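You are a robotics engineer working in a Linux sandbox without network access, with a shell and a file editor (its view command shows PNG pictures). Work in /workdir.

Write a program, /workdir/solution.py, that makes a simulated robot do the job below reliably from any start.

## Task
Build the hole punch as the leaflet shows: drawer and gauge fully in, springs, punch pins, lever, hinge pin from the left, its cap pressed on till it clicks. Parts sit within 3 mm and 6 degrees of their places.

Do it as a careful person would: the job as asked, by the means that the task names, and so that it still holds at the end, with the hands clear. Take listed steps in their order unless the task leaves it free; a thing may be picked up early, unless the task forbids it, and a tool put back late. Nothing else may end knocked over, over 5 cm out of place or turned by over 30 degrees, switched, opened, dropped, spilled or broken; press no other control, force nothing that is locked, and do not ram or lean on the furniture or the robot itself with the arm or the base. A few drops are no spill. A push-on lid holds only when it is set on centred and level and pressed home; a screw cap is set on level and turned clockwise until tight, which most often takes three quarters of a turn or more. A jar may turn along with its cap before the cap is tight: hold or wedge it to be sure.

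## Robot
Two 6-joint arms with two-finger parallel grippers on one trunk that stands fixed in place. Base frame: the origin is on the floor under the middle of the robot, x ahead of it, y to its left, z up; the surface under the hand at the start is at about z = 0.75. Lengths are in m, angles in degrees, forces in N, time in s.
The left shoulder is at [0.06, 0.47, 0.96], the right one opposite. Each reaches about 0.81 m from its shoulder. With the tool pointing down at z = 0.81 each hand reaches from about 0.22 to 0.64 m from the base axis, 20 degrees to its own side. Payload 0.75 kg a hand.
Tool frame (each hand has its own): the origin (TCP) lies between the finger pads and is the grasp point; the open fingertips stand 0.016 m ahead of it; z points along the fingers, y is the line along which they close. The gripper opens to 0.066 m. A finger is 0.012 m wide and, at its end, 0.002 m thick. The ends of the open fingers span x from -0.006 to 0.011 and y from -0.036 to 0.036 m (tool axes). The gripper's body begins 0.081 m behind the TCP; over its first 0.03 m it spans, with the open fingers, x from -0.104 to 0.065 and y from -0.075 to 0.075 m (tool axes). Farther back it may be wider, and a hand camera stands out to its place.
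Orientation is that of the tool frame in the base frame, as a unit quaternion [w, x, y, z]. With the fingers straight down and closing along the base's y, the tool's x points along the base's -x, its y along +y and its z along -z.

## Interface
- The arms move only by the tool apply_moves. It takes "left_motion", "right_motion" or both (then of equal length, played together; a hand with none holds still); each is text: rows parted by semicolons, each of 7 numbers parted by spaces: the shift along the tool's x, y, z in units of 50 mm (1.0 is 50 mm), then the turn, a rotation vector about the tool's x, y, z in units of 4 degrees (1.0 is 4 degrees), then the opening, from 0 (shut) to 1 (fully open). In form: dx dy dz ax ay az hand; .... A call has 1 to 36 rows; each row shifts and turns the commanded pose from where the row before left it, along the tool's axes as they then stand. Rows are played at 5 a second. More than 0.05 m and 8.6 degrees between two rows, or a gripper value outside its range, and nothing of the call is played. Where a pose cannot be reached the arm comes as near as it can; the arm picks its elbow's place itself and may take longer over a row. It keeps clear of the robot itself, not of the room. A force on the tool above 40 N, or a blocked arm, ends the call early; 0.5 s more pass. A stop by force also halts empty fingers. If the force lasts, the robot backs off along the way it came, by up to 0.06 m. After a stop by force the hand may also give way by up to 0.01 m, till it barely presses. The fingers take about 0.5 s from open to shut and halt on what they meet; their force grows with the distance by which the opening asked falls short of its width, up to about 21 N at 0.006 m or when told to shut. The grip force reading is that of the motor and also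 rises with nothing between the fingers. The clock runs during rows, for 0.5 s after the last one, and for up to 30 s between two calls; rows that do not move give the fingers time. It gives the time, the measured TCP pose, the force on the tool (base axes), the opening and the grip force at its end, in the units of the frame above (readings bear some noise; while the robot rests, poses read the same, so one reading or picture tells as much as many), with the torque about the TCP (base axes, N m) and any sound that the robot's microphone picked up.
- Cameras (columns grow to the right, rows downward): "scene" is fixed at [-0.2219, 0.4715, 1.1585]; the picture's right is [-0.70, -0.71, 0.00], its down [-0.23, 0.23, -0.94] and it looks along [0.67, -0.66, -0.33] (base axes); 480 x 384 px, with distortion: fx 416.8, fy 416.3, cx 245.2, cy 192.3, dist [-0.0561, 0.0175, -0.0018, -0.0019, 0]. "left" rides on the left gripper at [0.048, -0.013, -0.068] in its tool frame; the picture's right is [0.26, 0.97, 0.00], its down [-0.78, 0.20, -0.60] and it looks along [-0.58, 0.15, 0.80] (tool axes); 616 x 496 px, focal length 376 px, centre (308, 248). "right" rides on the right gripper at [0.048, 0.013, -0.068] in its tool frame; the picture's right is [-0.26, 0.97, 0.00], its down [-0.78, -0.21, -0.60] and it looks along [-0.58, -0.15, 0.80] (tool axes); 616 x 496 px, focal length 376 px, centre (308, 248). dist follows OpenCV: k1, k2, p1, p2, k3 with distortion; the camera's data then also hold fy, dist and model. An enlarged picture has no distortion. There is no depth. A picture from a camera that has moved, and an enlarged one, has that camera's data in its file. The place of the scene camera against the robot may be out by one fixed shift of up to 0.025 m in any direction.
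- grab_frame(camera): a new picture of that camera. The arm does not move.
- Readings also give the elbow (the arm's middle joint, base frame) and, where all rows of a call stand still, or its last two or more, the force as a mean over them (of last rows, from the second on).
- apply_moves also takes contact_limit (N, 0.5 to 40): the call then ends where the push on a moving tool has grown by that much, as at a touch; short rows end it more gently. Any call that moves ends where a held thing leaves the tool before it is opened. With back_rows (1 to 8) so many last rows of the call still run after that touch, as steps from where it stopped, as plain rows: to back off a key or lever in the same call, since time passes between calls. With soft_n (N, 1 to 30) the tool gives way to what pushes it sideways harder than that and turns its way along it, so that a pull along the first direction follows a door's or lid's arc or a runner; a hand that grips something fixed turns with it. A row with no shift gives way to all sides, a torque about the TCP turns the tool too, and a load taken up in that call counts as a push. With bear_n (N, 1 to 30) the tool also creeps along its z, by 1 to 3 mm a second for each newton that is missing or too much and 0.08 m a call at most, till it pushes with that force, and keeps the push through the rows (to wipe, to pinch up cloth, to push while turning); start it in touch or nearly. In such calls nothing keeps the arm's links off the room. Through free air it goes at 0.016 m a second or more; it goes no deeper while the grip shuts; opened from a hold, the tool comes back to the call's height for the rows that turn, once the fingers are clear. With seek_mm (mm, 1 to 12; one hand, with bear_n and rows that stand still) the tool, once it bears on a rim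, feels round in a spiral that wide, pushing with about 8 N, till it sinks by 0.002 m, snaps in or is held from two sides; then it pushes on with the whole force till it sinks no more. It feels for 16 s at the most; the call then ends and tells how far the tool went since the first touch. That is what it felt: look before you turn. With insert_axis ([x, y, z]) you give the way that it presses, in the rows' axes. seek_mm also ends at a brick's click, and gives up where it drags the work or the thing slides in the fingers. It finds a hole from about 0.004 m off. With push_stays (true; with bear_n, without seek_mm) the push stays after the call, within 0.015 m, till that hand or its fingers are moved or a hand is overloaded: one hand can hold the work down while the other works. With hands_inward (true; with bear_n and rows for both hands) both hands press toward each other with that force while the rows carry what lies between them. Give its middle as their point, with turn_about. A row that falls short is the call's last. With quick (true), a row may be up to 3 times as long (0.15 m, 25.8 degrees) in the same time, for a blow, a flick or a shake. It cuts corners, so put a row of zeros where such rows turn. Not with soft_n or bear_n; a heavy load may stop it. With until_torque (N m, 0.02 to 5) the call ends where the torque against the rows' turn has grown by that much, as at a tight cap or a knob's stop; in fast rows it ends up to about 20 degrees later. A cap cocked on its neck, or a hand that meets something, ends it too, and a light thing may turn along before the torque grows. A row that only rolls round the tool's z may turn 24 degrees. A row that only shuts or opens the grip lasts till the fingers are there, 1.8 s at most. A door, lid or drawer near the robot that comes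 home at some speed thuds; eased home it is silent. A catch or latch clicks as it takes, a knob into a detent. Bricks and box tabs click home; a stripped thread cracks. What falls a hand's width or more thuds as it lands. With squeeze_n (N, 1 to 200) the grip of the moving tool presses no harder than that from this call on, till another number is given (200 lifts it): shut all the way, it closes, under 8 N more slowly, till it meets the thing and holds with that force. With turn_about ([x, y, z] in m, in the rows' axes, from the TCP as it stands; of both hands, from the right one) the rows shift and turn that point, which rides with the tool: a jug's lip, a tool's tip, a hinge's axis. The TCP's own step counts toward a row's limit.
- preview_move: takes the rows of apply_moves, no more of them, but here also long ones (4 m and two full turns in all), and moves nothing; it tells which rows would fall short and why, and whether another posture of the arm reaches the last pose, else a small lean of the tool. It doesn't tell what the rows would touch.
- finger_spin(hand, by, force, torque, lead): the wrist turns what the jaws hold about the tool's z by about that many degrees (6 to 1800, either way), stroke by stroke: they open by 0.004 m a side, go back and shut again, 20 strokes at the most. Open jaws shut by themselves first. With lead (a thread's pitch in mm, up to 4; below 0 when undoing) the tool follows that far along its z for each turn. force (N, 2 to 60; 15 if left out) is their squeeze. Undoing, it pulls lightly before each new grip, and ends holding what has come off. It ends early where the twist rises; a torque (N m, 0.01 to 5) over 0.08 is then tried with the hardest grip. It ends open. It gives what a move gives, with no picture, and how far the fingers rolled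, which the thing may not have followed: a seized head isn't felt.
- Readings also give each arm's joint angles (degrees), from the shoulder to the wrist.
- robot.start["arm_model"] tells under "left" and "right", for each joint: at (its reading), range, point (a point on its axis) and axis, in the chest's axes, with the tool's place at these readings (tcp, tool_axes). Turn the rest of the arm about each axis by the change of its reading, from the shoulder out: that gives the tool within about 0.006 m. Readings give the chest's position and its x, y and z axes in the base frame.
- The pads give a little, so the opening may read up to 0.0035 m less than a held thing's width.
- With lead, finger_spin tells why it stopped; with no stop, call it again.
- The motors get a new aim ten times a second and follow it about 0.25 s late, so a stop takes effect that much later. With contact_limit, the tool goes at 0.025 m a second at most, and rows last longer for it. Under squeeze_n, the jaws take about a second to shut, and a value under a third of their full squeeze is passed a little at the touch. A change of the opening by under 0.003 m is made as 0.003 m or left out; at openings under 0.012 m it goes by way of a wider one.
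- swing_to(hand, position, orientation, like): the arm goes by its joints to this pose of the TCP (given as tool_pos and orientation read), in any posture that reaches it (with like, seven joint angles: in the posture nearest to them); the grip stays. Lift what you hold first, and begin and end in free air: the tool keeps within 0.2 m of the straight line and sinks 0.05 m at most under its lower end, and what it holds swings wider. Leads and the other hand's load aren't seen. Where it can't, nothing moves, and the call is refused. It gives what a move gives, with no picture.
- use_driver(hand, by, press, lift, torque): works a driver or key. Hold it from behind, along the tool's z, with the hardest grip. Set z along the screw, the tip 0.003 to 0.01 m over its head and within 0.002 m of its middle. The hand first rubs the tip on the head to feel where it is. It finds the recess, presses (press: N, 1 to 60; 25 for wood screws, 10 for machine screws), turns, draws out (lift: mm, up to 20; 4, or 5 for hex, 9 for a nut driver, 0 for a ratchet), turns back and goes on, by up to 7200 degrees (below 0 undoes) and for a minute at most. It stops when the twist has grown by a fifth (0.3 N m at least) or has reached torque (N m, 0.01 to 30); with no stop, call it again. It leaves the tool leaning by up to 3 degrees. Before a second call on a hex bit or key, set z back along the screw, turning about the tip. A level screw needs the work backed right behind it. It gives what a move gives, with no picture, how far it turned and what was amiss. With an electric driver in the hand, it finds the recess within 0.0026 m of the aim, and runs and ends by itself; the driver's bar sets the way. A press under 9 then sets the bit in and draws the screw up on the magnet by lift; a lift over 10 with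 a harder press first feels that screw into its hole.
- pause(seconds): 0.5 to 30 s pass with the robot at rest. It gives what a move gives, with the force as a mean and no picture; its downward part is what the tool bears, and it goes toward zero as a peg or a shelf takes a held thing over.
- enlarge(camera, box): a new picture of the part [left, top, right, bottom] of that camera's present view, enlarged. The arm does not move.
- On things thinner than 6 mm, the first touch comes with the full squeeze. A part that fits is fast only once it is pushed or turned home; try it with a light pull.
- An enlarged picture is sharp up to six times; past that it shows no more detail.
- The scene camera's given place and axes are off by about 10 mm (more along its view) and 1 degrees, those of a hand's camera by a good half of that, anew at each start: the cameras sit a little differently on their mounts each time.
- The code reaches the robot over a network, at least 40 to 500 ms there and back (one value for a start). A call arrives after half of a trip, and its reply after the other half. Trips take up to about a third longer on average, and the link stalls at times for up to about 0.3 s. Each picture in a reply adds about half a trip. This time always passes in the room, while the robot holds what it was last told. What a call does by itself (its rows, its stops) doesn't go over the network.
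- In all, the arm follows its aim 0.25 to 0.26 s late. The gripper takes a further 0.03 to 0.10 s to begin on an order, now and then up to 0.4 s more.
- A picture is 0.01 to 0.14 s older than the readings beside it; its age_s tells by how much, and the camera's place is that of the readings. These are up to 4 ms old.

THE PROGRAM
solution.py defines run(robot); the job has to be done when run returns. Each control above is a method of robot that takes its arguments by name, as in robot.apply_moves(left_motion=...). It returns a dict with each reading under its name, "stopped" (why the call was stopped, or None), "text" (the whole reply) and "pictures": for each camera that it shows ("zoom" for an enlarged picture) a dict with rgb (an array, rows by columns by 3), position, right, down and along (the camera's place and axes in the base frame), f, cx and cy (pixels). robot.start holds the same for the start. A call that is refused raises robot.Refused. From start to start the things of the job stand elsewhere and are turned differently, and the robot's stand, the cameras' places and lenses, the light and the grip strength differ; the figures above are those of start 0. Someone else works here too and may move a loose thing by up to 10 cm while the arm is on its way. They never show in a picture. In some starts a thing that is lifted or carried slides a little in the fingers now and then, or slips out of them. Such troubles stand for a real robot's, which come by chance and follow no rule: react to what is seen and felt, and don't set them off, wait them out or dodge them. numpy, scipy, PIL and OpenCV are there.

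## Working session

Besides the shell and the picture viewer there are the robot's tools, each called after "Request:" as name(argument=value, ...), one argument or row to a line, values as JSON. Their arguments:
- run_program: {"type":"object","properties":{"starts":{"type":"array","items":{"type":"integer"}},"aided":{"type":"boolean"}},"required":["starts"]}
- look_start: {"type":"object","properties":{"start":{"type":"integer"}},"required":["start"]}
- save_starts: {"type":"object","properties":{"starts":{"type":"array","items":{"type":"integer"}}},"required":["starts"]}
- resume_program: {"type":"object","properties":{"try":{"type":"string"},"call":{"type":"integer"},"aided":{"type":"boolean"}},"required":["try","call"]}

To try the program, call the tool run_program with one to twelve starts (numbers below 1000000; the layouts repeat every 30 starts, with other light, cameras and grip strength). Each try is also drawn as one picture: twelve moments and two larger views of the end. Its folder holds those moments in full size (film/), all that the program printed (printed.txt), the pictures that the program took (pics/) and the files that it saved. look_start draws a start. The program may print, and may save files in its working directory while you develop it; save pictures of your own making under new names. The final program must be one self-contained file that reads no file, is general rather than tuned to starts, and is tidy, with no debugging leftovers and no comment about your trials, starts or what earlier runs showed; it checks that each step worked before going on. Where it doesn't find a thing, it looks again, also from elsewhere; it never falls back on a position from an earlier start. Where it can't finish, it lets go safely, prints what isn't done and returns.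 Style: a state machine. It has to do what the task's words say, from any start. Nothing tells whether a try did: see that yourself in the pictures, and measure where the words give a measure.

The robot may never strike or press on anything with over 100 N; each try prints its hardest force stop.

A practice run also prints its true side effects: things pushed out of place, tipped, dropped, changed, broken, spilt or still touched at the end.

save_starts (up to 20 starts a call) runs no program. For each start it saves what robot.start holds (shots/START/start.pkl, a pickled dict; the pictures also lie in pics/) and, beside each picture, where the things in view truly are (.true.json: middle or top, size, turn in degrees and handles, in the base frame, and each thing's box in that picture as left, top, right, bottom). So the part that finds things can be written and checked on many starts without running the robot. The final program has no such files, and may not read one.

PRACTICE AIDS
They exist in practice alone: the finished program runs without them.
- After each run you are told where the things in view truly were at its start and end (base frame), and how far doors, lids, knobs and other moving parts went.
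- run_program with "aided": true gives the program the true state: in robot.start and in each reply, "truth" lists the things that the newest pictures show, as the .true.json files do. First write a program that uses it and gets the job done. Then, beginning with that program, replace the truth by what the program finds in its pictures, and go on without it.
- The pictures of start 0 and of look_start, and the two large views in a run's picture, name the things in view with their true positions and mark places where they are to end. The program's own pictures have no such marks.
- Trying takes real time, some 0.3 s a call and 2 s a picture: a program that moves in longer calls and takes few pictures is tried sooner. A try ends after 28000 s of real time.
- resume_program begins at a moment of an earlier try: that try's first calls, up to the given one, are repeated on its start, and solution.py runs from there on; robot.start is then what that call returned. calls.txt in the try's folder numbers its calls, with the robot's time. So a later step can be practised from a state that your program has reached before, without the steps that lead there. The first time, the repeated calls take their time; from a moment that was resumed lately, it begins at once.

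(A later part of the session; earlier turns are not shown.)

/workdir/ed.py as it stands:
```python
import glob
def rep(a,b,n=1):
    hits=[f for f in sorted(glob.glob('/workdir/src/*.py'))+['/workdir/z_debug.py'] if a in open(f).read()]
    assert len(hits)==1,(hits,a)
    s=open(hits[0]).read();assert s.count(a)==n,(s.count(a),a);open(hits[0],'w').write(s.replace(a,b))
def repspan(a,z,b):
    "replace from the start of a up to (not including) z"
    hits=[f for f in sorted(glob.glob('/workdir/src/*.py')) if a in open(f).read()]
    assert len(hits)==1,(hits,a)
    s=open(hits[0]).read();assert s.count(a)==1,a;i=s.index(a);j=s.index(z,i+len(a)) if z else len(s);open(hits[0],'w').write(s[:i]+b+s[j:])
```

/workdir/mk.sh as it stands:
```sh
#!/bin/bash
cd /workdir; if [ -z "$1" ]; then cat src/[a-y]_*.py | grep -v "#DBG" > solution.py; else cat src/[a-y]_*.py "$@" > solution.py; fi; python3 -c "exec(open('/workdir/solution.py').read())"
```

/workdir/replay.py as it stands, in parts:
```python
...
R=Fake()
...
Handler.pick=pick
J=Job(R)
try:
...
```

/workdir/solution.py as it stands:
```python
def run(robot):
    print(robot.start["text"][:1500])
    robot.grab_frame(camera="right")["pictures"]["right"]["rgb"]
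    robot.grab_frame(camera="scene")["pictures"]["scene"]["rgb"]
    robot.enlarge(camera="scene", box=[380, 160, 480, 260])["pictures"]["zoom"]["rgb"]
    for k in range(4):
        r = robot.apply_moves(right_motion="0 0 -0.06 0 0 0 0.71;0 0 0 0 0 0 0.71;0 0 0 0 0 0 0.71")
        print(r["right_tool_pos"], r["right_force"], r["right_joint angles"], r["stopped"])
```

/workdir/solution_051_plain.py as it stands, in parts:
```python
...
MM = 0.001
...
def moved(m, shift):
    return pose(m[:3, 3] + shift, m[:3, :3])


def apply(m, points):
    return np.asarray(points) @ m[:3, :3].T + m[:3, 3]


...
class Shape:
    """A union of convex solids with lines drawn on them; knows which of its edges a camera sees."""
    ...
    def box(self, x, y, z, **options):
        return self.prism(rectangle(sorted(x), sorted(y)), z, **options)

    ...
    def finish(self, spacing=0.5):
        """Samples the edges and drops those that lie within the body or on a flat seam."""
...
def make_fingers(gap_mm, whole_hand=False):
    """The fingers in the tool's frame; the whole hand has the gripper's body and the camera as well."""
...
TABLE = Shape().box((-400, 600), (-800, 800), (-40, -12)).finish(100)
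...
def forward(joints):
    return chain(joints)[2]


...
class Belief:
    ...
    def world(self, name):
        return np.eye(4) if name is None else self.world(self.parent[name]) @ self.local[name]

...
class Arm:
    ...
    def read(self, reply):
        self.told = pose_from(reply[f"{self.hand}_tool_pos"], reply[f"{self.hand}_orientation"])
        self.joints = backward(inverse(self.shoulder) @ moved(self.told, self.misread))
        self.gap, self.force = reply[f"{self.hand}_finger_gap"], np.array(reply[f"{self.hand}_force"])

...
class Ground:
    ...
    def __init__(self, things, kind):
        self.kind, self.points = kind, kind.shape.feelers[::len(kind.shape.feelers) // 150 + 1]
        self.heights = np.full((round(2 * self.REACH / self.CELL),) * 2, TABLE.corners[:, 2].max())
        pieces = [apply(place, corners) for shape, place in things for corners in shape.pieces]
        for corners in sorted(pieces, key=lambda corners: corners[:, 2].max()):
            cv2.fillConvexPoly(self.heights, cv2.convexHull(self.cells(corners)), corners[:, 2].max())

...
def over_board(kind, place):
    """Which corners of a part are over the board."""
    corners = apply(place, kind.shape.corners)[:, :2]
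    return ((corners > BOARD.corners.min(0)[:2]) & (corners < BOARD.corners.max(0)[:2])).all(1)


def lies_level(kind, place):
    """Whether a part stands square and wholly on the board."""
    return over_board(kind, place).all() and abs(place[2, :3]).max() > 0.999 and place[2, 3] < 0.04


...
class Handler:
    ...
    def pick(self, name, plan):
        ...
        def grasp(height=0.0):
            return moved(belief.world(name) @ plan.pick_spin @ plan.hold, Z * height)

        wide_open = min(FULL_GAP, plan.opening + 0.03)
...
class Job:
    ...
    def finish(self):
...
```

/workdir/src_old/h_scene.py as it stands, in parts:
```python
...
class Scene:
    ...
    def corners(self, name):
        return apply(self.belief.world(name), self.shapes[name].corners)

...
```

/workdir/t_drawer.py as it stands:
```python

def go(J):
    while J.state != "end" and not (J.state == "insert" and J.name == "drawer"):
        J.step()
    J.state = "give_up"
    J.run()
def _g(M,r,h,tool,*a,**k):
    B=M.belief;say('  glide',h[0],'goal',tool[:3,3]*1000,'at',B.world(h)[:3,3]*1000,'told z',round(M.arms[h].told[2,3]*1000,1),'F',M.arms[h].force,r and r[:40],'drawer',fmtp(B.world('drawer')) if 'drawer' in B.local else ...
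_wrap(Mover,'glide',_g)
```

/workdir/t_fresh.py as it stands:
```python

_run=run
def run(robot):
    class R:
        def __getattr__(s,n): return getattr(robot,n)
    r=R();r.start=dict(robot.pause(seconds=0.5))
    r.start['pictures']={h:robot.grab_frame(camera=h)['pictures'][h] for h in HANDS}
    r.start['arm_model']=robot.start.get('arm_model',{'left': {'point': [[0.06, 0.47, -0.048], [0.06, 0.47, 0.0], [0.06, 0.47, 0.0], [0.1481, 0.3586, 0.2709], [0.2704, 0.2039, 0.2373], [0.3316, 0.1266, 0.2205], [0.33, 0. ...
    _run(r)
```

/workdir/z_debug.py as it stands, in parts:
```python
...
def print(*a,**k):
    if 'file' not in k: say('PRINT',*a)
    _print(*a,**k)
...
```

View /workdir/pics/a.png

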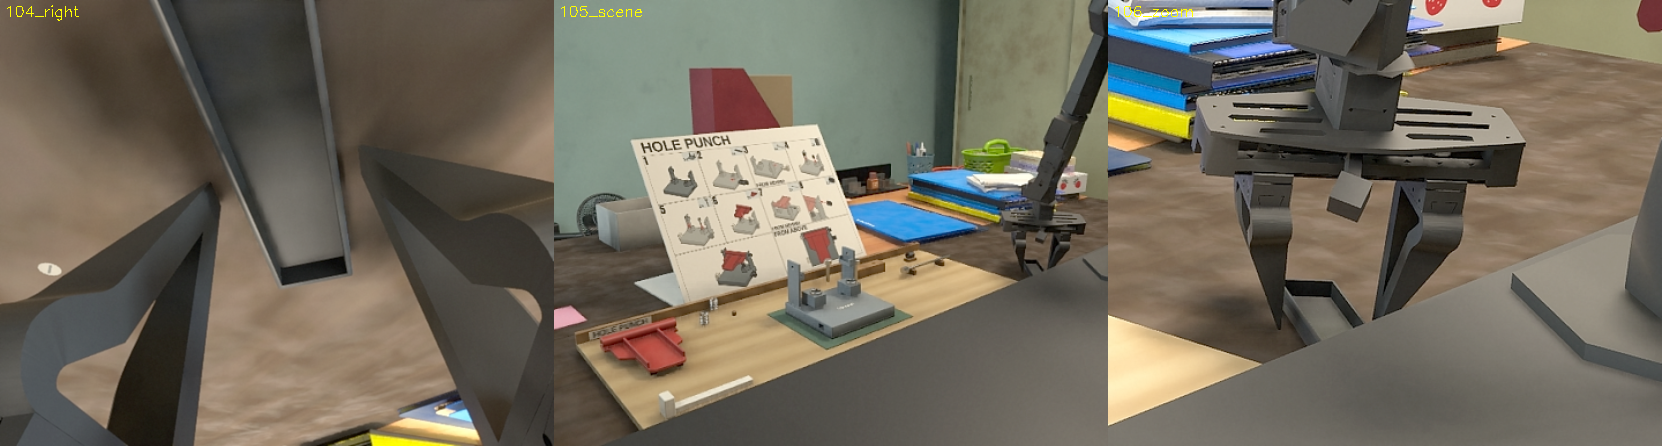

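```bash
cd /workdir; python3 - <<'EOF'
s=open('replay.py').read()
s=s.replace("J=Job(R)","""_rc=Arm.read_camera
def rc(A,p):
    q=A.joints;_rc(A,p)
    if R.n>50: print('      planned',q/DEG,(A.shoulder@forward(q))[:3,3]*1000,'real',A.joints/DEG,(A.shoulder@forward(A.joints))[:3,3]*1000)
Arm.read_camera=rc
J=Job(R)""")
open('replay.py','w').write(s)
EOF
python3 replay.py 051_start4026 61,75 92 2>&1 | cut -c1-200 | tail -42; sed -n 1,110p src/i_routes.py
```

```text
      planned [  4.5 -29.5 142.   -1.5  64.6   1.8] [ 251.5 -459.5  936.2] real [  4.4 -29.5 141.9  -1.5  64.4   1.5] [ 252.6 -459.9  936.6]
56 073_right.png board:0.84/246  stand [-379.3  101.6 -760.8]
== choose drawer
== relay drawer
  pick drawer right [-8.  0. 10.] 15 [-113.7 -389.3  -14.8] [ 11.3  -2.5 -45.3]
      planned [ -3.3  -1.4 149.   -3.8  38.6 131.4] [ 251.4 -489.2  809.5] real [ -3.3  -1.6 149.2  -4.   38.5 131.5] [ 250.5 -490.   809.7]
58 076_right.png board:0.93/50 drawer:0.79/374 [-114.9 -391.9  -13. ] [  0.2  -0.8 -45. ] stand [-379.4  101.8 -761.1]
      planned [ -3.3  -1.6 149.2  -4.   38.5 131.5] [ 250.5 -490.   809.7] real [ -3.3  -1.6 149.2  -4.   38.5 131.5] [ 250.5 -490.   809.7]
59 077_zoom.png board:0.93/53 drawer:0.77/402 [-115.  -391.7  -12.9] [  0.   -0.6 -45. ] stand [-379.4  101.9 -761.1]
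      planned [  5.4   7.4 145.3 -16.9  41.5 151. ] [ 254.1 -490.2  791.9] real [  3.    8.  144.1 -12.6  43.3 145.2] [ 252.8 -490.   792.4]
61 079_zoom.png board:0.99/57 drawer:0.69/336 [-114.9 -391.5  -12.5] [  0.1  -0.6 -45. ] stand [-379.4  102.  -761.2]
   settle goal [-121.3 -386.3   10.1] tips [-124.1 -389.3   -5.4] lean [-0.2 -0.2 -1. ] robot frame z [ 254.3 -490.3  774.3]
Trouble in relay: the robot stopped: force
== recover drawer
      planned [ -57.4   37.2   56.3   -5.6   59.5 -159.4] [379.7 -60.6 967.3] real [ -57.6   37.6   56.3   -5.5   59.6 -159.3] [378.4 -61.2 963.3]
69 089_left.png board:0.94/364 base:0.75/399 [-114.9 -391.5  -12.5] [  0.1  -0.6 -45. ] stand [-379.4  102.1 -761.1]
== choose drawer
== pick drawer
  pick drawer right [72.   0.   7.5] 28 [-114.9 -391.5  -12.5] [  0.1  -0.6 -45. ]
      planned [ -1.    0.8 155.  -84.   21.5 120.1] [ 315.  -547.4  812.7] real [-12.5   3.1 144.1 -12.8  26.9  41.2] [ 310.1 -545.9  806.3]
72 092_right.png drawer:0.76/222 [-114.5 -390.9  -12.2] [  0.2  -0.5 -44.9] stand [-379.6  102.2 -761.2]
      planned [-12.5   3.1 144.1 -12.8  26.9  41.2] [ 310.1 -545.9  806.3] real [-12.5   3.1 144.1 -12.8  26.9  41.2] [ 310.1 -545.9  806.3]
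73 093_zoom.png drawer:0.76/225 [-114.4 -390.9  -12.2] [  0.3  -0.4 -45. ] stand [-379.6  102.3 -761.2]
      planned [  -1.     7.1  155.1 -101.8   21.3  139. ] [ 317.9 -545.7  791.9] real [-12.4   8.9 145.  -16.9  19.9  44.3] [ 311.5 -545.4  780.5]
75 096_zoom.png drawer:0.75/266 [-114.2 -390.7  -12. ] [  0.2  -0.2 -45.1] stand [-379.7  102.3 -761.3]
   settle goal [ -64.9 -440.3    8.1] tips [ -59.6 -445.5   -6.1] lean [ 0.3 -0.3 -0.9] robot frame z [ 319.7 -545.2  773.9]
Trouble in pick: the robot stopped: force
== recover drawer
      planned [ -57.4   37.2   56.3   -5.6   59.4 -159.4] [379.7 -60.8 967.4] real [ -57.7   36.7   57.4   -6.    59.4 -159.4] [373.7 -60.2 965.8]
85 107_left.png board:0.94/369 base:0.75/380 [-114.2 -390.7  -12. ] [  0.2  -0.2 -45.1] stand [-379.7  102.4 -761.3]
== choose drawer
== pick drawer
  pick drawer right [72.   0.   7.5] 28 [-114.2 -390.7  -12. ] [  0.2  -0.2 -45.1]
      planned [ -1.    0.8 154.6 -81.4  21.3 117.4] [ 315.3 -546.4  812.6] real [-12.1   3.  144.6 -13.5  26.1  41.6] [ 310.1 -544.8  805.7]
88 111_right.png drawer:0.77/219 [-114.1 -390.5  -11.9] [  0.3  -0.1 -45.1] stand [-379.7  102.4 -761.3]
      planned [-12.1   3.  144.6 -13.5  26.1  41.6] [ 310.1 -544.8  805.7] real [-12.1   3.  144.6 -13.5  26.1  41.6] [ 310.2 -544.8  805.7]
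89 112_zoom.png drawer:0.78/222 [-114.  -390.5  -11.8] [  0.4  -0.  -45.1] stand [-379.7  102.5 -761.3]
      planned [  -1.2    7.   154.9 -100.2   20.9  137.2] [ 317.8 -545.7  791.7] real [-12.1   8.8 145.3 -17.9  19.1  45.8] [ 312.3 -544.9  780.3]
91 114_zoom.png drawer:0.74/267 [-113.8 -390.5  -11.8] [  0.3   0.2 -45.2] stand [-379.7  102.5 -761.3]
   settle goal [ -64.5 -440.1    7.9] tips [ -59.2 -445.4   -6.3] lean [ 0.3 -0.3 -0.9] robot frame z [ 319.9 -545.2  773.7]
Trouble in pick: the fingers did not get the drawer
== recover drawer
# ---------------------------------------------------------------- ways through the room

DOWN = np.diag([-1.0, 1.0, -1.0])


class Trouble(Exception):
    """A step did not go as planned."""


def facing(yaw, lean):
    """The tool's axes when it points down, leaning by some degrees, with its camera looking toward the yaw."""
    return turn(Z * yaw * DEG) @ turn(Y * -lean * DEG) @ DOWN


class Router:
    """Finds viewpoints and free ways, and goes along them."""

    def __init__(self, scene):
        self.scene, self.belief, self.mover = scene, scene.belief, scene.mover

    def load(self, hand):
        name = self.scene.held_by(hand)
        return name and (self.scene.shapes[name], self.belief.local[name])

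    def above(self, hand, tool, height):
        """The pose so much higher, drawn in toward the shoulder where the arm would be stretched out."""
        inward = unit((self.belief.world(f"{hand} shoulder") - tool)[:3, 3] * (X + Y))
        tops = np.array([moved(tool, height * (Z + inward * share)) for share in np.linspace(0, 1, 11)])
        bends = self.belief.joints_for(hand, tops)[:, 2]
        return tops[np.argmax(np.minimum(bends, min(45 * DEG, self.belief.joints_for(hand, tool)[2] - DEG)))]

    def way_to(self, hand, goal, margin, gap=None):
        """The lowest way that goes up, across and down and keeps the margin; None if there is none."""
        start, load = self.belief.world(hand), self.load(hand)
        floor = max(start[2, 3], goal[2, 3])
        for rise in (0, 0.02, 0.045, 0.075, 0.11, 0.15):
            level = max(floor, min(start[2, 3], goal[2, 3]) + rise)
            tops = [self.above(hand, end, level - end[2, 3]) if rise else end for end in (start, goal)]
            first, last = (self.belief.joints_for(hand, top) for top in tops)
            across = np.linspace(first, last, int(np.abs(last - first).max() / (2.5 * DEG)) + 2)
            path = np.vstack([self.mover.line_to(hand, tops[0]), across, self.mover.line_to(hand, goal, tops[1])])
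            if joint_margin(path[1:]).min() > min(0, joint_margin(path[0])) and self._free(hand, path, across, margin, gap, load):
                return path
        return None

    def _free(self, hand, path, across, margin, gap, load):
        def room(joints):
            return self.scene.clearance(hand, self.belief.tool_at(hand, joints), gap, load, within=margin + MM)

        ends = min(room(path[0]), room(path[-1]), margin) - MM
        arm_ends = min(self.scene.arm_clearance(hand, path[0]), max(self.scene.arm_clearance(hand, path[-1]), 0.015), 0.035) - 3 * MM
        return (all(room(joints) > margin for joints in across[1:-1]) and all(room(joints) > ends for joints in path[::2])
                and all(self.scene.arm_clearance(hand, joints) > arm_ends for joints in path[::2]))

    def travel(self, hand, goal, opening=None):
        """Takes the tool to a pose in free air; the other arm makes way if it has to."""
        gap = max(self.scene.arms[hand].gap, opening or 0)
        crowded = bool(self.scene.arm_clearance(hand, self.belief.joints_for(hand, goal)) < 0.015)
        for margin, parked in ((0.015, [other(hand)] * crowded), (0.015, [other(hand)]), (0.006, []), (0.006, [hand])):
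            for idle in parked:
                if not self.scene.held_by(idle):
                    self.park(idle)
            path = self.way_to(hand, goal, margin, gap)
            if path is not None:
                reason = self.mover.follow(hand, path, 0.5 if self.scene.held_by(hand) else 0.9, opening)
                if reason:
                    raise Trouble(f"the {hand} hand was stopped on its way: {reason}")
                return
        raise Trouble(f"there is no free way for the {hand} hand")

    def lift(self, hand):
        """Raises a hand that is down among the things."""
        tool = self.belief.world(hand)
        if self.scene.clearance(hand, tool, load=self.load(hand)) < 0.025 or tool[2, 3] < 0.06:
            self.mover.glide(hand, self.above(hand, tool, 0.035), free=False)

    def draw_out(self, hand):
        """Takes a load from under the platform's edge: level with the board, along the edge as far as need be, and away."""
        tool, (shape, held), things = self.belief.world(hand), self.load(hand), self.scene.things([self.scene.held_by(hand)])
        corners = apply(tool @ held, shape.corners)
        under = PLATFORM.corners[:, 0].max() - apply(inverse(self.belief.world("stand")), corners)[:, 0].min()
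        if under < 0:
            return None

        def hindrance(way):
            legs = (np.linspace(a, b, int(np.linalg.norm(b - a) / 0.008) + 2) for a, b in zip(way, way[1:]))
            tools = np.array([moved(tool, shift + 3 * MM * Z) for leg in legs for shift in leg[1:]])
            gaps = [thing.gap_to(shape, inverse(place) @ there @ held, 3 * MM) for thing, place in things for there in tools]
            gaps += [self.scene.clearance(hand, there, within=3 * MM) for there in tools]
            return (3 * MM - np.array(gaps)).sum() + 0.02 * abs(way[1][1]) + (joint_margin(self.belief.joints_for(hand, tools)).min() < 3)

        up = Z * (1.5 * MM - min(0, corners[:, 2].min()))
        ways = [[up, up + Y * aside, up + Y * aside + X * (under + 0.004)] for aside in np.linspace(-0.18, 0.18, 19)]
        reasons = (self.mover.glide(hand, moved(tool, shift), 0.15, free=False) for shift in min(ways, key=hindrance))
        return next(filter(None, reasons), None)

    def park(self, hand):
        """Takes an arm to its own side, high over the table."""
        side = 1 if hand == "left" else -1
        goal = self.belief.world("stand") @ pose([0.32, side * 0.40, 1.02], facing(-side * 15, 0))
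        if size_of(difference(self.belief.world(hand), goal))[0] > 30:
            ways = (self.way_to(hand, goal, margin) for margin in (0.015, 0.003))
            path = next((way for way in ways if way is not None), None)
            if path is None:
                path = self.belief.joints_for(hand, np.array([self.above(hand, self.belief.world(hand), 0.08), goal]))
            self.mover.follow(hand, path, 0.9)

    def viewpoints(self, hand, target, dislike, distances, spots=((0, -0.2),), leans=range(-30, 31, 10)):
        """Reachable tool poses whose camera sees the target, best first; dislike rates the lines of view in degrees."""
        mount = self.belief.local[f"{hand} camera"]
```

```bash
cd /workdir; grep -n "def levelled" -A14 src/c_models.py; grep -n "lies_level\|over_board" src/*.py | cut -c1-190; grep -n "def make_fingers" -B2 -A22 src/c_models.py; grep -n "def finish" -A26 src/b_shape.py
```

```text
150:    def levelled(self, place):
151-        """The same pose of a round part, spun so that its y lies level."""
152-        side = np.cross(Z, place[:3, :3] @ (Z if self.axis is None else self.axis))
153-        if self.axis is not Z or np.linalg.norm(side) < 0.2:
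154-            return place
155-        local = place[:3, :3].T @ unit(side)
156-        return place @ pose(rotation=turn(self.axis * np.arctan2(np.cross(Y, local) @ self.axis, local @ Y)))
157-
158-
159-def both_ways(point, closing, approach, width, leans, **options):
160-    return [Grip(point, closing * k, approach, width, leans, **options) for k in (1, -1)]
161-
162-
163-def side_grips(x, y, width):
164-    """Ways to move a part that lies on its side."""
src/j_finder.py:48:def over_board(kind, place):
src/j_finder.py:54:def lies_level(kind, place):
src/j_finder.py:56:    return over_board(kind, place).all() and abs(place[2, :3]).max() > 0.999 and place[2, 3] < 0.04
src/j_finder.py:130:                doubt = lying_doubt(start, step, 4, *((0.7, 1.5) if lies_level(kind, start) else (3, 6)))
src/j_finder.py:135:                fit.score *= 1 if over_board(kind, fit.pose).any() else 0.5
src/j_finder.py:153:        self.scene.enter(name, kind.shape, place, lying_doubt(place, 2, 2, *((0.4, 0.8) if lies_level(kind, place) else (1.5, 3))))
80-
81-@functools.lru_cache(maxsize=200)
82:def make_fingers(gap_mm, whole_hand=False):
83-    """The fingers in the tool's frame; the whole hand has the gripper's body and the camera as well."""
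84-    s = Shape()
85-    for k in (-1, 1):
86-        def sides(z):
87-            return k * (gap_mm / 2 + 0.08 + 0.0974 * (16 - z)), k * (gap_mm / 2 + 1.8 + 0.4365 * (16 - z))
88-
89-        s.solid([(x, y, z) for z in (16, -38) for x in (-0.9 - 0.357 * (16 - z), 9.1 + 0.193 * (16 - z)) for y in sides(z)])
90-        s.lines = [line for line in s.lines if s.corners[list(line[:2]), 2].max() > 0 or whole_hand]
91-        knee = [(19.5, -38), (12.5, -39)] + list(circle(8.5, (18, -48.84), 16)[[2, 1, 0, 15, 14, 13, 12]])
92-        s.solid([(x, y, z) for x, z in knee for y in (sides(z)[0], sides(-38)[1])], edges=whole_hand)
93-        s.box((-20, 20), (k * (gap_mm / 2 + 7), sides(-38)[1]), (-81, -38 if whole_hand else -57), edges=whole_hand)
94-    if whole_hand:
95-        s.box((-30, 45), (-75, 75), (-190, -81)).box((-104, 65), (-45, 45), (-150, -81)).box((32, 64), (-30, 30), (-81, -60))
96-    return s.finish(3 if whole_hand else 0.5)
97-
98-
99-BOARD, BASE, LEAFLET = make_board(), make_base(), make_leaflet()
100-TABLE = Shape().box((-400, 600), (-800, 800), (-40, -12)).finish(100)
101-PLATFORM = Shape().box((-300, 185), (-600, 600), (700, 840)).finish(100)
102-
103-
104-class Grip:
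73:    def finish(self, spacing=0.5):
74-        """Samples the edges and drops those that lie within the body or on a flat seam."""
75-        self.planes = np.vstack(self.solids)
76-        self.first_plane = np.cumsum([0] + [len(s) for s in self.solids[:-1]])
77-        self.spacing = spacing * MM
78-        self.middle = (self.corners.min(0) + self.corners.max(0)) / 2
79-        self.radius = np.linalg.norm(self.corners - self.middle, axis=1).max()
80-        i, j, n1, n2, bevel, crease, drawn = (np.array(column) for column in zip(*self.lines))
81-        run = self.corners[j] - self.corners[i]
82-        counts = np.maximum(1, np.round(np.linalg.norm(run, axis=1) / self.spacing)).astype(int)
83-        line = np.repeat(np.arange(len(i)), counts)
84-        share = np.concatenate([(np.arange(n) + 0.5) / n for n in counts])
85-        point = self.corners[i][line] + run[line] * share[:, None]
86-        n1, n2, bevel, crease, drawn = n1[line], n2[line], bevel[line], crease[line], drawn[line]
87-        cosine = (n1 * n2).sum(1, keepdims=True)
88-        along1, along2 = unit(n1 * cosine - n2), unit(n2 * cosine - n1)
89-        open1 = self.distance(point + (n1 * 0.05 + along1 * 0.1) * MM) > 0
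90-        open2 = self.distance(point + (n2 * 0.05 + along2 * 0.1) * MM) > 0
91-        free = self.distance(point + unit(n1 + n2) * 0.1 * MM) > 0
92-        convex = open1 & open2 & free
93-        hollow = (open1 ^ open2) & ~free & crease & ~drawn
94-        n1, n2 = (np.where((hollow & open2)[:, None], -n1, n1), np.where((hollow & open1)[:, None], -n2, n2))
95-        keep = convex | hollow | (drawn & free)
96-        self.point, self.tangent, self.n1, self.n2 = point[keep], unit(run)[line][keep], n1[keep], n2[keep]
97-        self.bevel, self.crease, self.flat = (bevel * convex)[keep], crease[keep], (hollow | drawn)[keep]
98-        self.rank = (np.arange(len(self.point)) * 0.6180339887) % 1
99-        self.feelers = point[np.unique(np.round(point / (4 * MM)), axis=0, return_index=True)[1]]
```

```bash
cd /workdir; cat > fix2.py <<'EOF'
from ed import *
rep("""TABLE = Shape().box((-400, 600), (-800, 800), (-40, -12)).finish(100)
""", """TABLE = Shape().box((-400, 600), (-800, 800), (-40, -12)).finish(100)
TABLE_TOP = TABLE.corners[:, 2].max()
""")
rep("""* 2, TABLE.corners[:, 2].max())""", """* 2, TABLE_TOP)""")
rep('''    """Whether a part stands square and wholly on the board."""
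    return over_board(kind, place).all() and abs(place[2, :3]).max() > 0.999 and place[2, 3] < 0.04
''', '''    """Whether a part stands square, wholly on the board or on the table beside it."""
    over, lowest = over_board(kind, place), apply(place, kind.shape.corners)[:, 2].min()
    on_table = not over.any() and abs(lowest - TABLE_TOP) < 3 * MM
    return (over.all() or on_table) and abs(place[2, :3]).max() > 0.999 and place[2, 3] < 0.04
''')
rep("""                fit.score *= 1 if over_board(kind, fit.pose).any() else 0.5
""", """                fit.score *= 1 if over_board(kind, fit.pose).any() else 0.5 if lies_level(kind, fit.pose) else 0.4
""")
rep("""            return moved(belief.world(name) @ plan.pick_spin @ plan.hold, Z * height)
""", """            tool = belief.world(name) @ plan.pick_spin @ plan.hold
            tips = apply(tool, make_fingers(round(plan.opening / MM)).corners)[:, 2].min()
            return moved(tool, Z * (height + max(0, TABLE_TOP + MM - tips)))
""")
EOF
python3 fix2.py; ./mk.sh; diff solution.py solution_051_plain.py; python3 replay.py 051_start4026 61,75 76 2>&1 | cut -c1-200 | tail -26
```

```text
375d374
< TABLE_TOP = TABLE.corners[:, 2].max()
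1566c1565
<         self.heights = np.full((round(2 * self.REACH / self.CELL),) * 2, TABLE_TOP)
---
>         self.heights = np.full((round(2 * self.REACH / self.CELL),) * 2, TABLE.corners[:, 2].max())
1602,1605c1601,1602
<     """Whether a part stands square, wholly on the board or on the table beside it."""
<     over, lowest = over_board(kind, place), apply(place, kind.shape.corners)[:, 2].min()
<     on_table = not over.any() and abs(lowest - TABLE_TOP) < 3 * MM
<     return (over.all() or on_table) and abs(place[2, :3]).max() > 0.999 and place[2, 3] < 0.04
---
>     """Whether a part stands square and wholly on the board."""
>     return over_board(kind, place).all() and abs(place[2, :3]).max() > 0.999 and place[2, 3] < 0.04
1684c1681
<                 fit.score *= 1 if over_board(kind, fit.pose).any() else 0.5 if lies_level(kind, fit.pose) else 0.4
---
>                 fit.score *= 1 if over_board(kind, fit.pose).any() else 0.5
1944,1946c1941
<             tool = belief.world(name) @ plan.pick_spin @ plan.hold
<             tips = apply(tool, make_fingers(round(plan.opening / MM)).corners)[:, 2].min()
<             return moved(tool, Z * (height + max(0, TABLE_TOP + MM - tips)))
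---
>             return moved(belief.world(name) @ plan.pick_spin @ plan.hold, Z * height)
== choose drawer
== pick drawer
  pick drawer right [72.   0.   7.5] 28 [-115.  -391.1  -11.9] [  0.9   1.  -45.1]
      planned [ -2.2   0.9 154.2 -78.2  20.3 113.4] [ 314.3 -547.9  811.1] real [ -3.3  -1.6 149.2  -4.   38.5 131.5] [ 250.5 -490.   809.7]
58 076_right.png board:0.92/50 drawer:0.78/349 [-114.8 -391.5  -11.8] [  0.3   0.3 -45.4] stand [-379.4  101.7 -761. ]
      planned [ -3.3  -1.6 149.2  -4.   38.5 131.5] [ 250.5 -490.   809.7] real [ -3.3  -1.6 149.2  -4.   38.5 131.5] [ 250.5 -490.   809.7]
59 077_zoom.png board:0.94/51 drawer:0.77/401 [-114.8 -391.5  -11.8] [  0.    0.1 -45.3] stand [-379.4  101.7 -761. ]
      planned [  -1.2    7.3  154.9 -100.8   21.4  137.9] [ 317.1 -547.3  791.1] real [  3.    8.  144.1 -12.6  43.3 145.2] [ 252.8 -490.   792.4]
61 079_zoom.png board:0.99/57 drawer:0.69/336 [-114.8 -391.4  -11.8] [  0.1  -0.1 -45.2] stand [-379.4  101.8 -761. ]
   settle goal [ -65.6 -441.     8.2] tips [ -60.3 -446.3   -5.9] lean [ 0.3 -0.3 -0.9] robot frame z [ 319.4 -546.4  773.8]
Trouble in pick: the robot stopped: force
== recover drawer
      planned [ -57.4   37.2   56.4   -5.6   59.5 -159.4] [379.7 -60.6 967.3] real [ -57.6   37.6   56.3   -5.5   59.6 -159.3] [378.4 -61.2 963.3]
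69 089_left.png board:0.94/364 base:0.75/399 [-114.8 -391.4  -11.8] [  0.1  -0.1 -45.2] stand [-379.4  101.9 -761. ]
== choose drawer
== pick drawer
  pick drawer right [72.   0.   7.5] 28 [-114.8 -391.4  -11.8] [  0.1  -0.1 -45.2]
      planned [ -1.1   0.9 154.6 -81.5  21.5 117.5] [ 314.8 -547.5  812.5] real [-12.5   3.1 144.1 -12.8  26.9  41.2] [ 310.1 -545.9  806.3]
72 092_right.png drawer:0.76/219 [-114.4 -390.9  -11.7] [  0.1  -0.1 -45. ] stand [-379.6  102.1 -761.1]
      planned [-12.5   3.1 144.1 -12.8  26.9  41.2] [ 310.1 -545.9  806.3] real [-12.5   3.1 144.1 -12.8  26.9  41.2] [ 310.1 -545.9  806.3]
73 093_zoom.png drawer:0.76/222 [-114.3 -390.9  -11.6] [  0.2  -0.  -45. ] stand [-379.6  102.1 -761.1]
      planned [  -1.1    7.1  154.8 -100.3   21.2  137.4] [ 318.  -546.   791.9] real [-12.4   8.9 145.  -16.9  19.9  44.3] [ 311.5 -545.4  780.5]
75 096_zoom.png drawer:0.75/268 [-114.1 -390.7  -11.6] [  0.1   0.1 -45.1] stand [-379.7  102.2 -761.2]
   settle goal [ -64.8 -440.3    8.2] tips [ -59.5 -445.6   -5.9] lean [ 0.3 -0.3 -0.9] robot frame z [ 319.8 -545.5  773.9]
Trouble in pick: the robot stopped: force
== recover drawer
```

```bash
cd /workdir; ./mk.sh z_debug.py t_drawer.py t_fresh.py
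```

```text
(no output)
```

Request:
resume_program(
  try="051_start4026",
  call=56,
)

```text
start 4026: the program ran to its end; ended at 344 s after 64 calls; force stops 0; side effects: none; picture: runs/056_start4026/film.png
truly, at the start (base frame, m): chip drawer middle [0.342, -0.466, 0.768], turned 121.0 degrees; paper gauge middle [0.293, 0.163, 0.773], turned -90.0 degrees; return spring middle [0.519, 0.039, 0.771], turned -169.0 degrees; punch pin middle [0.501, -0.177, 0.783], turned 103.0 degrees; return spring middle [0.48, 0.075, 0.771], turned -90.0 degrees; punch pin middle [0.47, -0.216, 0.783], turned 66.0 degrees; punch lever middle [0.429, 0.175, 0.779], turned -90.0 degrees; hinge pin middle [0.434, -0.366, 0.774], turned 0.0 degrees; pin cap middle [0.49, -0.378, 0.774], turned -157.0 degrees; punch base middle [0.375, -0.1, 0.806], turned -90.0 degrees; punch parts board middle [0.395, -0.1, 0.765], turned -90.0 degrees; punch leaflet middle [0.663, -0.131, 0.883], turned -85.0 degrees; index card middle [0.66, 0.27, 0.751], turned -87.0 degrees
truly, at the end (base frame, m): chip drawer middle [0.306, -0.343, 0.771], turned 120.0 degrees; paper gauge middle [0.293, 0.163, 0.773], turned -90.0 degrees; return spring middle [0.519, 0.039, 0.771], turned -169.0 degrees; punch pin middle [0.501, -0.177, 0.783], turned 103.0 degrees; return spring middle [0.48, 0.075, 0.771], turned -90.0 degrees; punch pin middle [0.47, -0.216, 0.783], turned 66.0 degrees; punch lever middle [0.429, 0.175, 0.779], turned -90.0 degrees; hinge pin middle [0.434, -0.366, 0.774], turned 0.0 degrees; pin cap middle [0.49, -0.378, 0.774], turned -157.0 degrees; punch base middle [0.375, -0.1, 0.806], turned -90.0 degrees; punch parts board middle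 [0.395, -0.1, 0.765], turned -90.0 degrees
truly, parts that move: stationery drawer slides from 0 (shut) to 270 (open) mm: 0 at the start, 0 to 0 on the way, 0 at the end; navy folder cover turns from 0 (shut) to 182 (open) degrees: -0 at the start, -0 to -0 on the way, -0 at the end; white-clipped folder cover turns from 0 (shut) to 182 (open) degrees: -0 at the start, -0 to -0 on the way, -0 at the end; manila folder cover turns from 0 (shut) to 182 (open) degrees: -0 at the start, -0 to -0 on the way, -0 at the end
Not done: drawer, gauge, left spring, right spring, left pin, right pin, lever, hinge pin, cap
```

```bash
cd /workdir; grep "find drawer" runs/056_start4026/out.txt; awk '/==== S02/{p=1} p' runs/056_start4026/out.txt | cut -c1-200 | head -14; ./mk.sh; cp solution.py solution_057_plain.py; rm -rf src_057; cp -r src src_057; grep -c DBG solution.py; awk 'length>140' solution.py | wc -l
```

```text
[21] find drawer [-115.05 -390.51  -10.99] [ -0.51   1.14 -44.22] merit 0.6652595226829481 cpu 111
[41] ==== S02 choose None None cpu 129 t 292.3
[41] ==== S03 pick drawer ('right', 28) cpu 129 t 292.3
[43] L11 right z1.0 drawer:0.74/178(3.0,0.8d)
[44] L12 right z1.0 drawer:0.74/185(0.1,0.1d)
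[45]   glide r goal [ -65.72 -438.76   26.16] at [ -65.12 -439.31   27.1 ] told z 792.5 F [-0.1  0.1  1.9] None drawer [-115.48 -389.33  -10.96] [ -0.71   1.07 -45.09]
[46] L13 right z1.0 drawer:0.70/225(0.5,0.1d)
[47]   glide r goal [ -65.56 -438.71   22.09] at [ -64.94 -440.41   23.25] told z 788.9 F [ 0.2 -0.9  2.6] None drawer [-115.37 -389.3   -10.94] [ -0.79   1.18 -45.09]
[48]   glide r goal [ -65.56 -438.71    8.09] at [ -65.67 -439.03    7.65] told z 773.6 F [ 2.3  0.5 -2.1] None drawer [-115.37 -389.3   -10.94] [ -0.79   1.18 -45.09]
[51]   glide r goal [ -65.55 -438.11   35.59] at [ -66.53 -438.83   36.23] told z 801.2 F [-1.5 -1.5 -1.3] None drawer [-115.6  -389.21   17.84] [ -0.55   1.22 -45.58]
[52] L14 right z1.0 drawer:0.80/278(0.4,2.2d)
[52] picked drawer right 28 gap 29.7 slip [ 0.39 -0.5  -0.21  2.13 -0.37  0.63]
[52] ==== S04 give_up drawer ('right', 28) cpu 130 t 318.2
[53]   glide r goal [ -66.44 -439.03   71.23] at [ -66.82 -438.32   71.82] told z 835.3 F [-1.   0.8 -2. ] None drawer [-116.51 -389.22   52.87] [  1.45   0.11 -44.7 ]
[55] L15 right z1.0 board:0.99/64(0.6,0.1d) drawer:0.78/274(0.0,0.4d)
0
0
```

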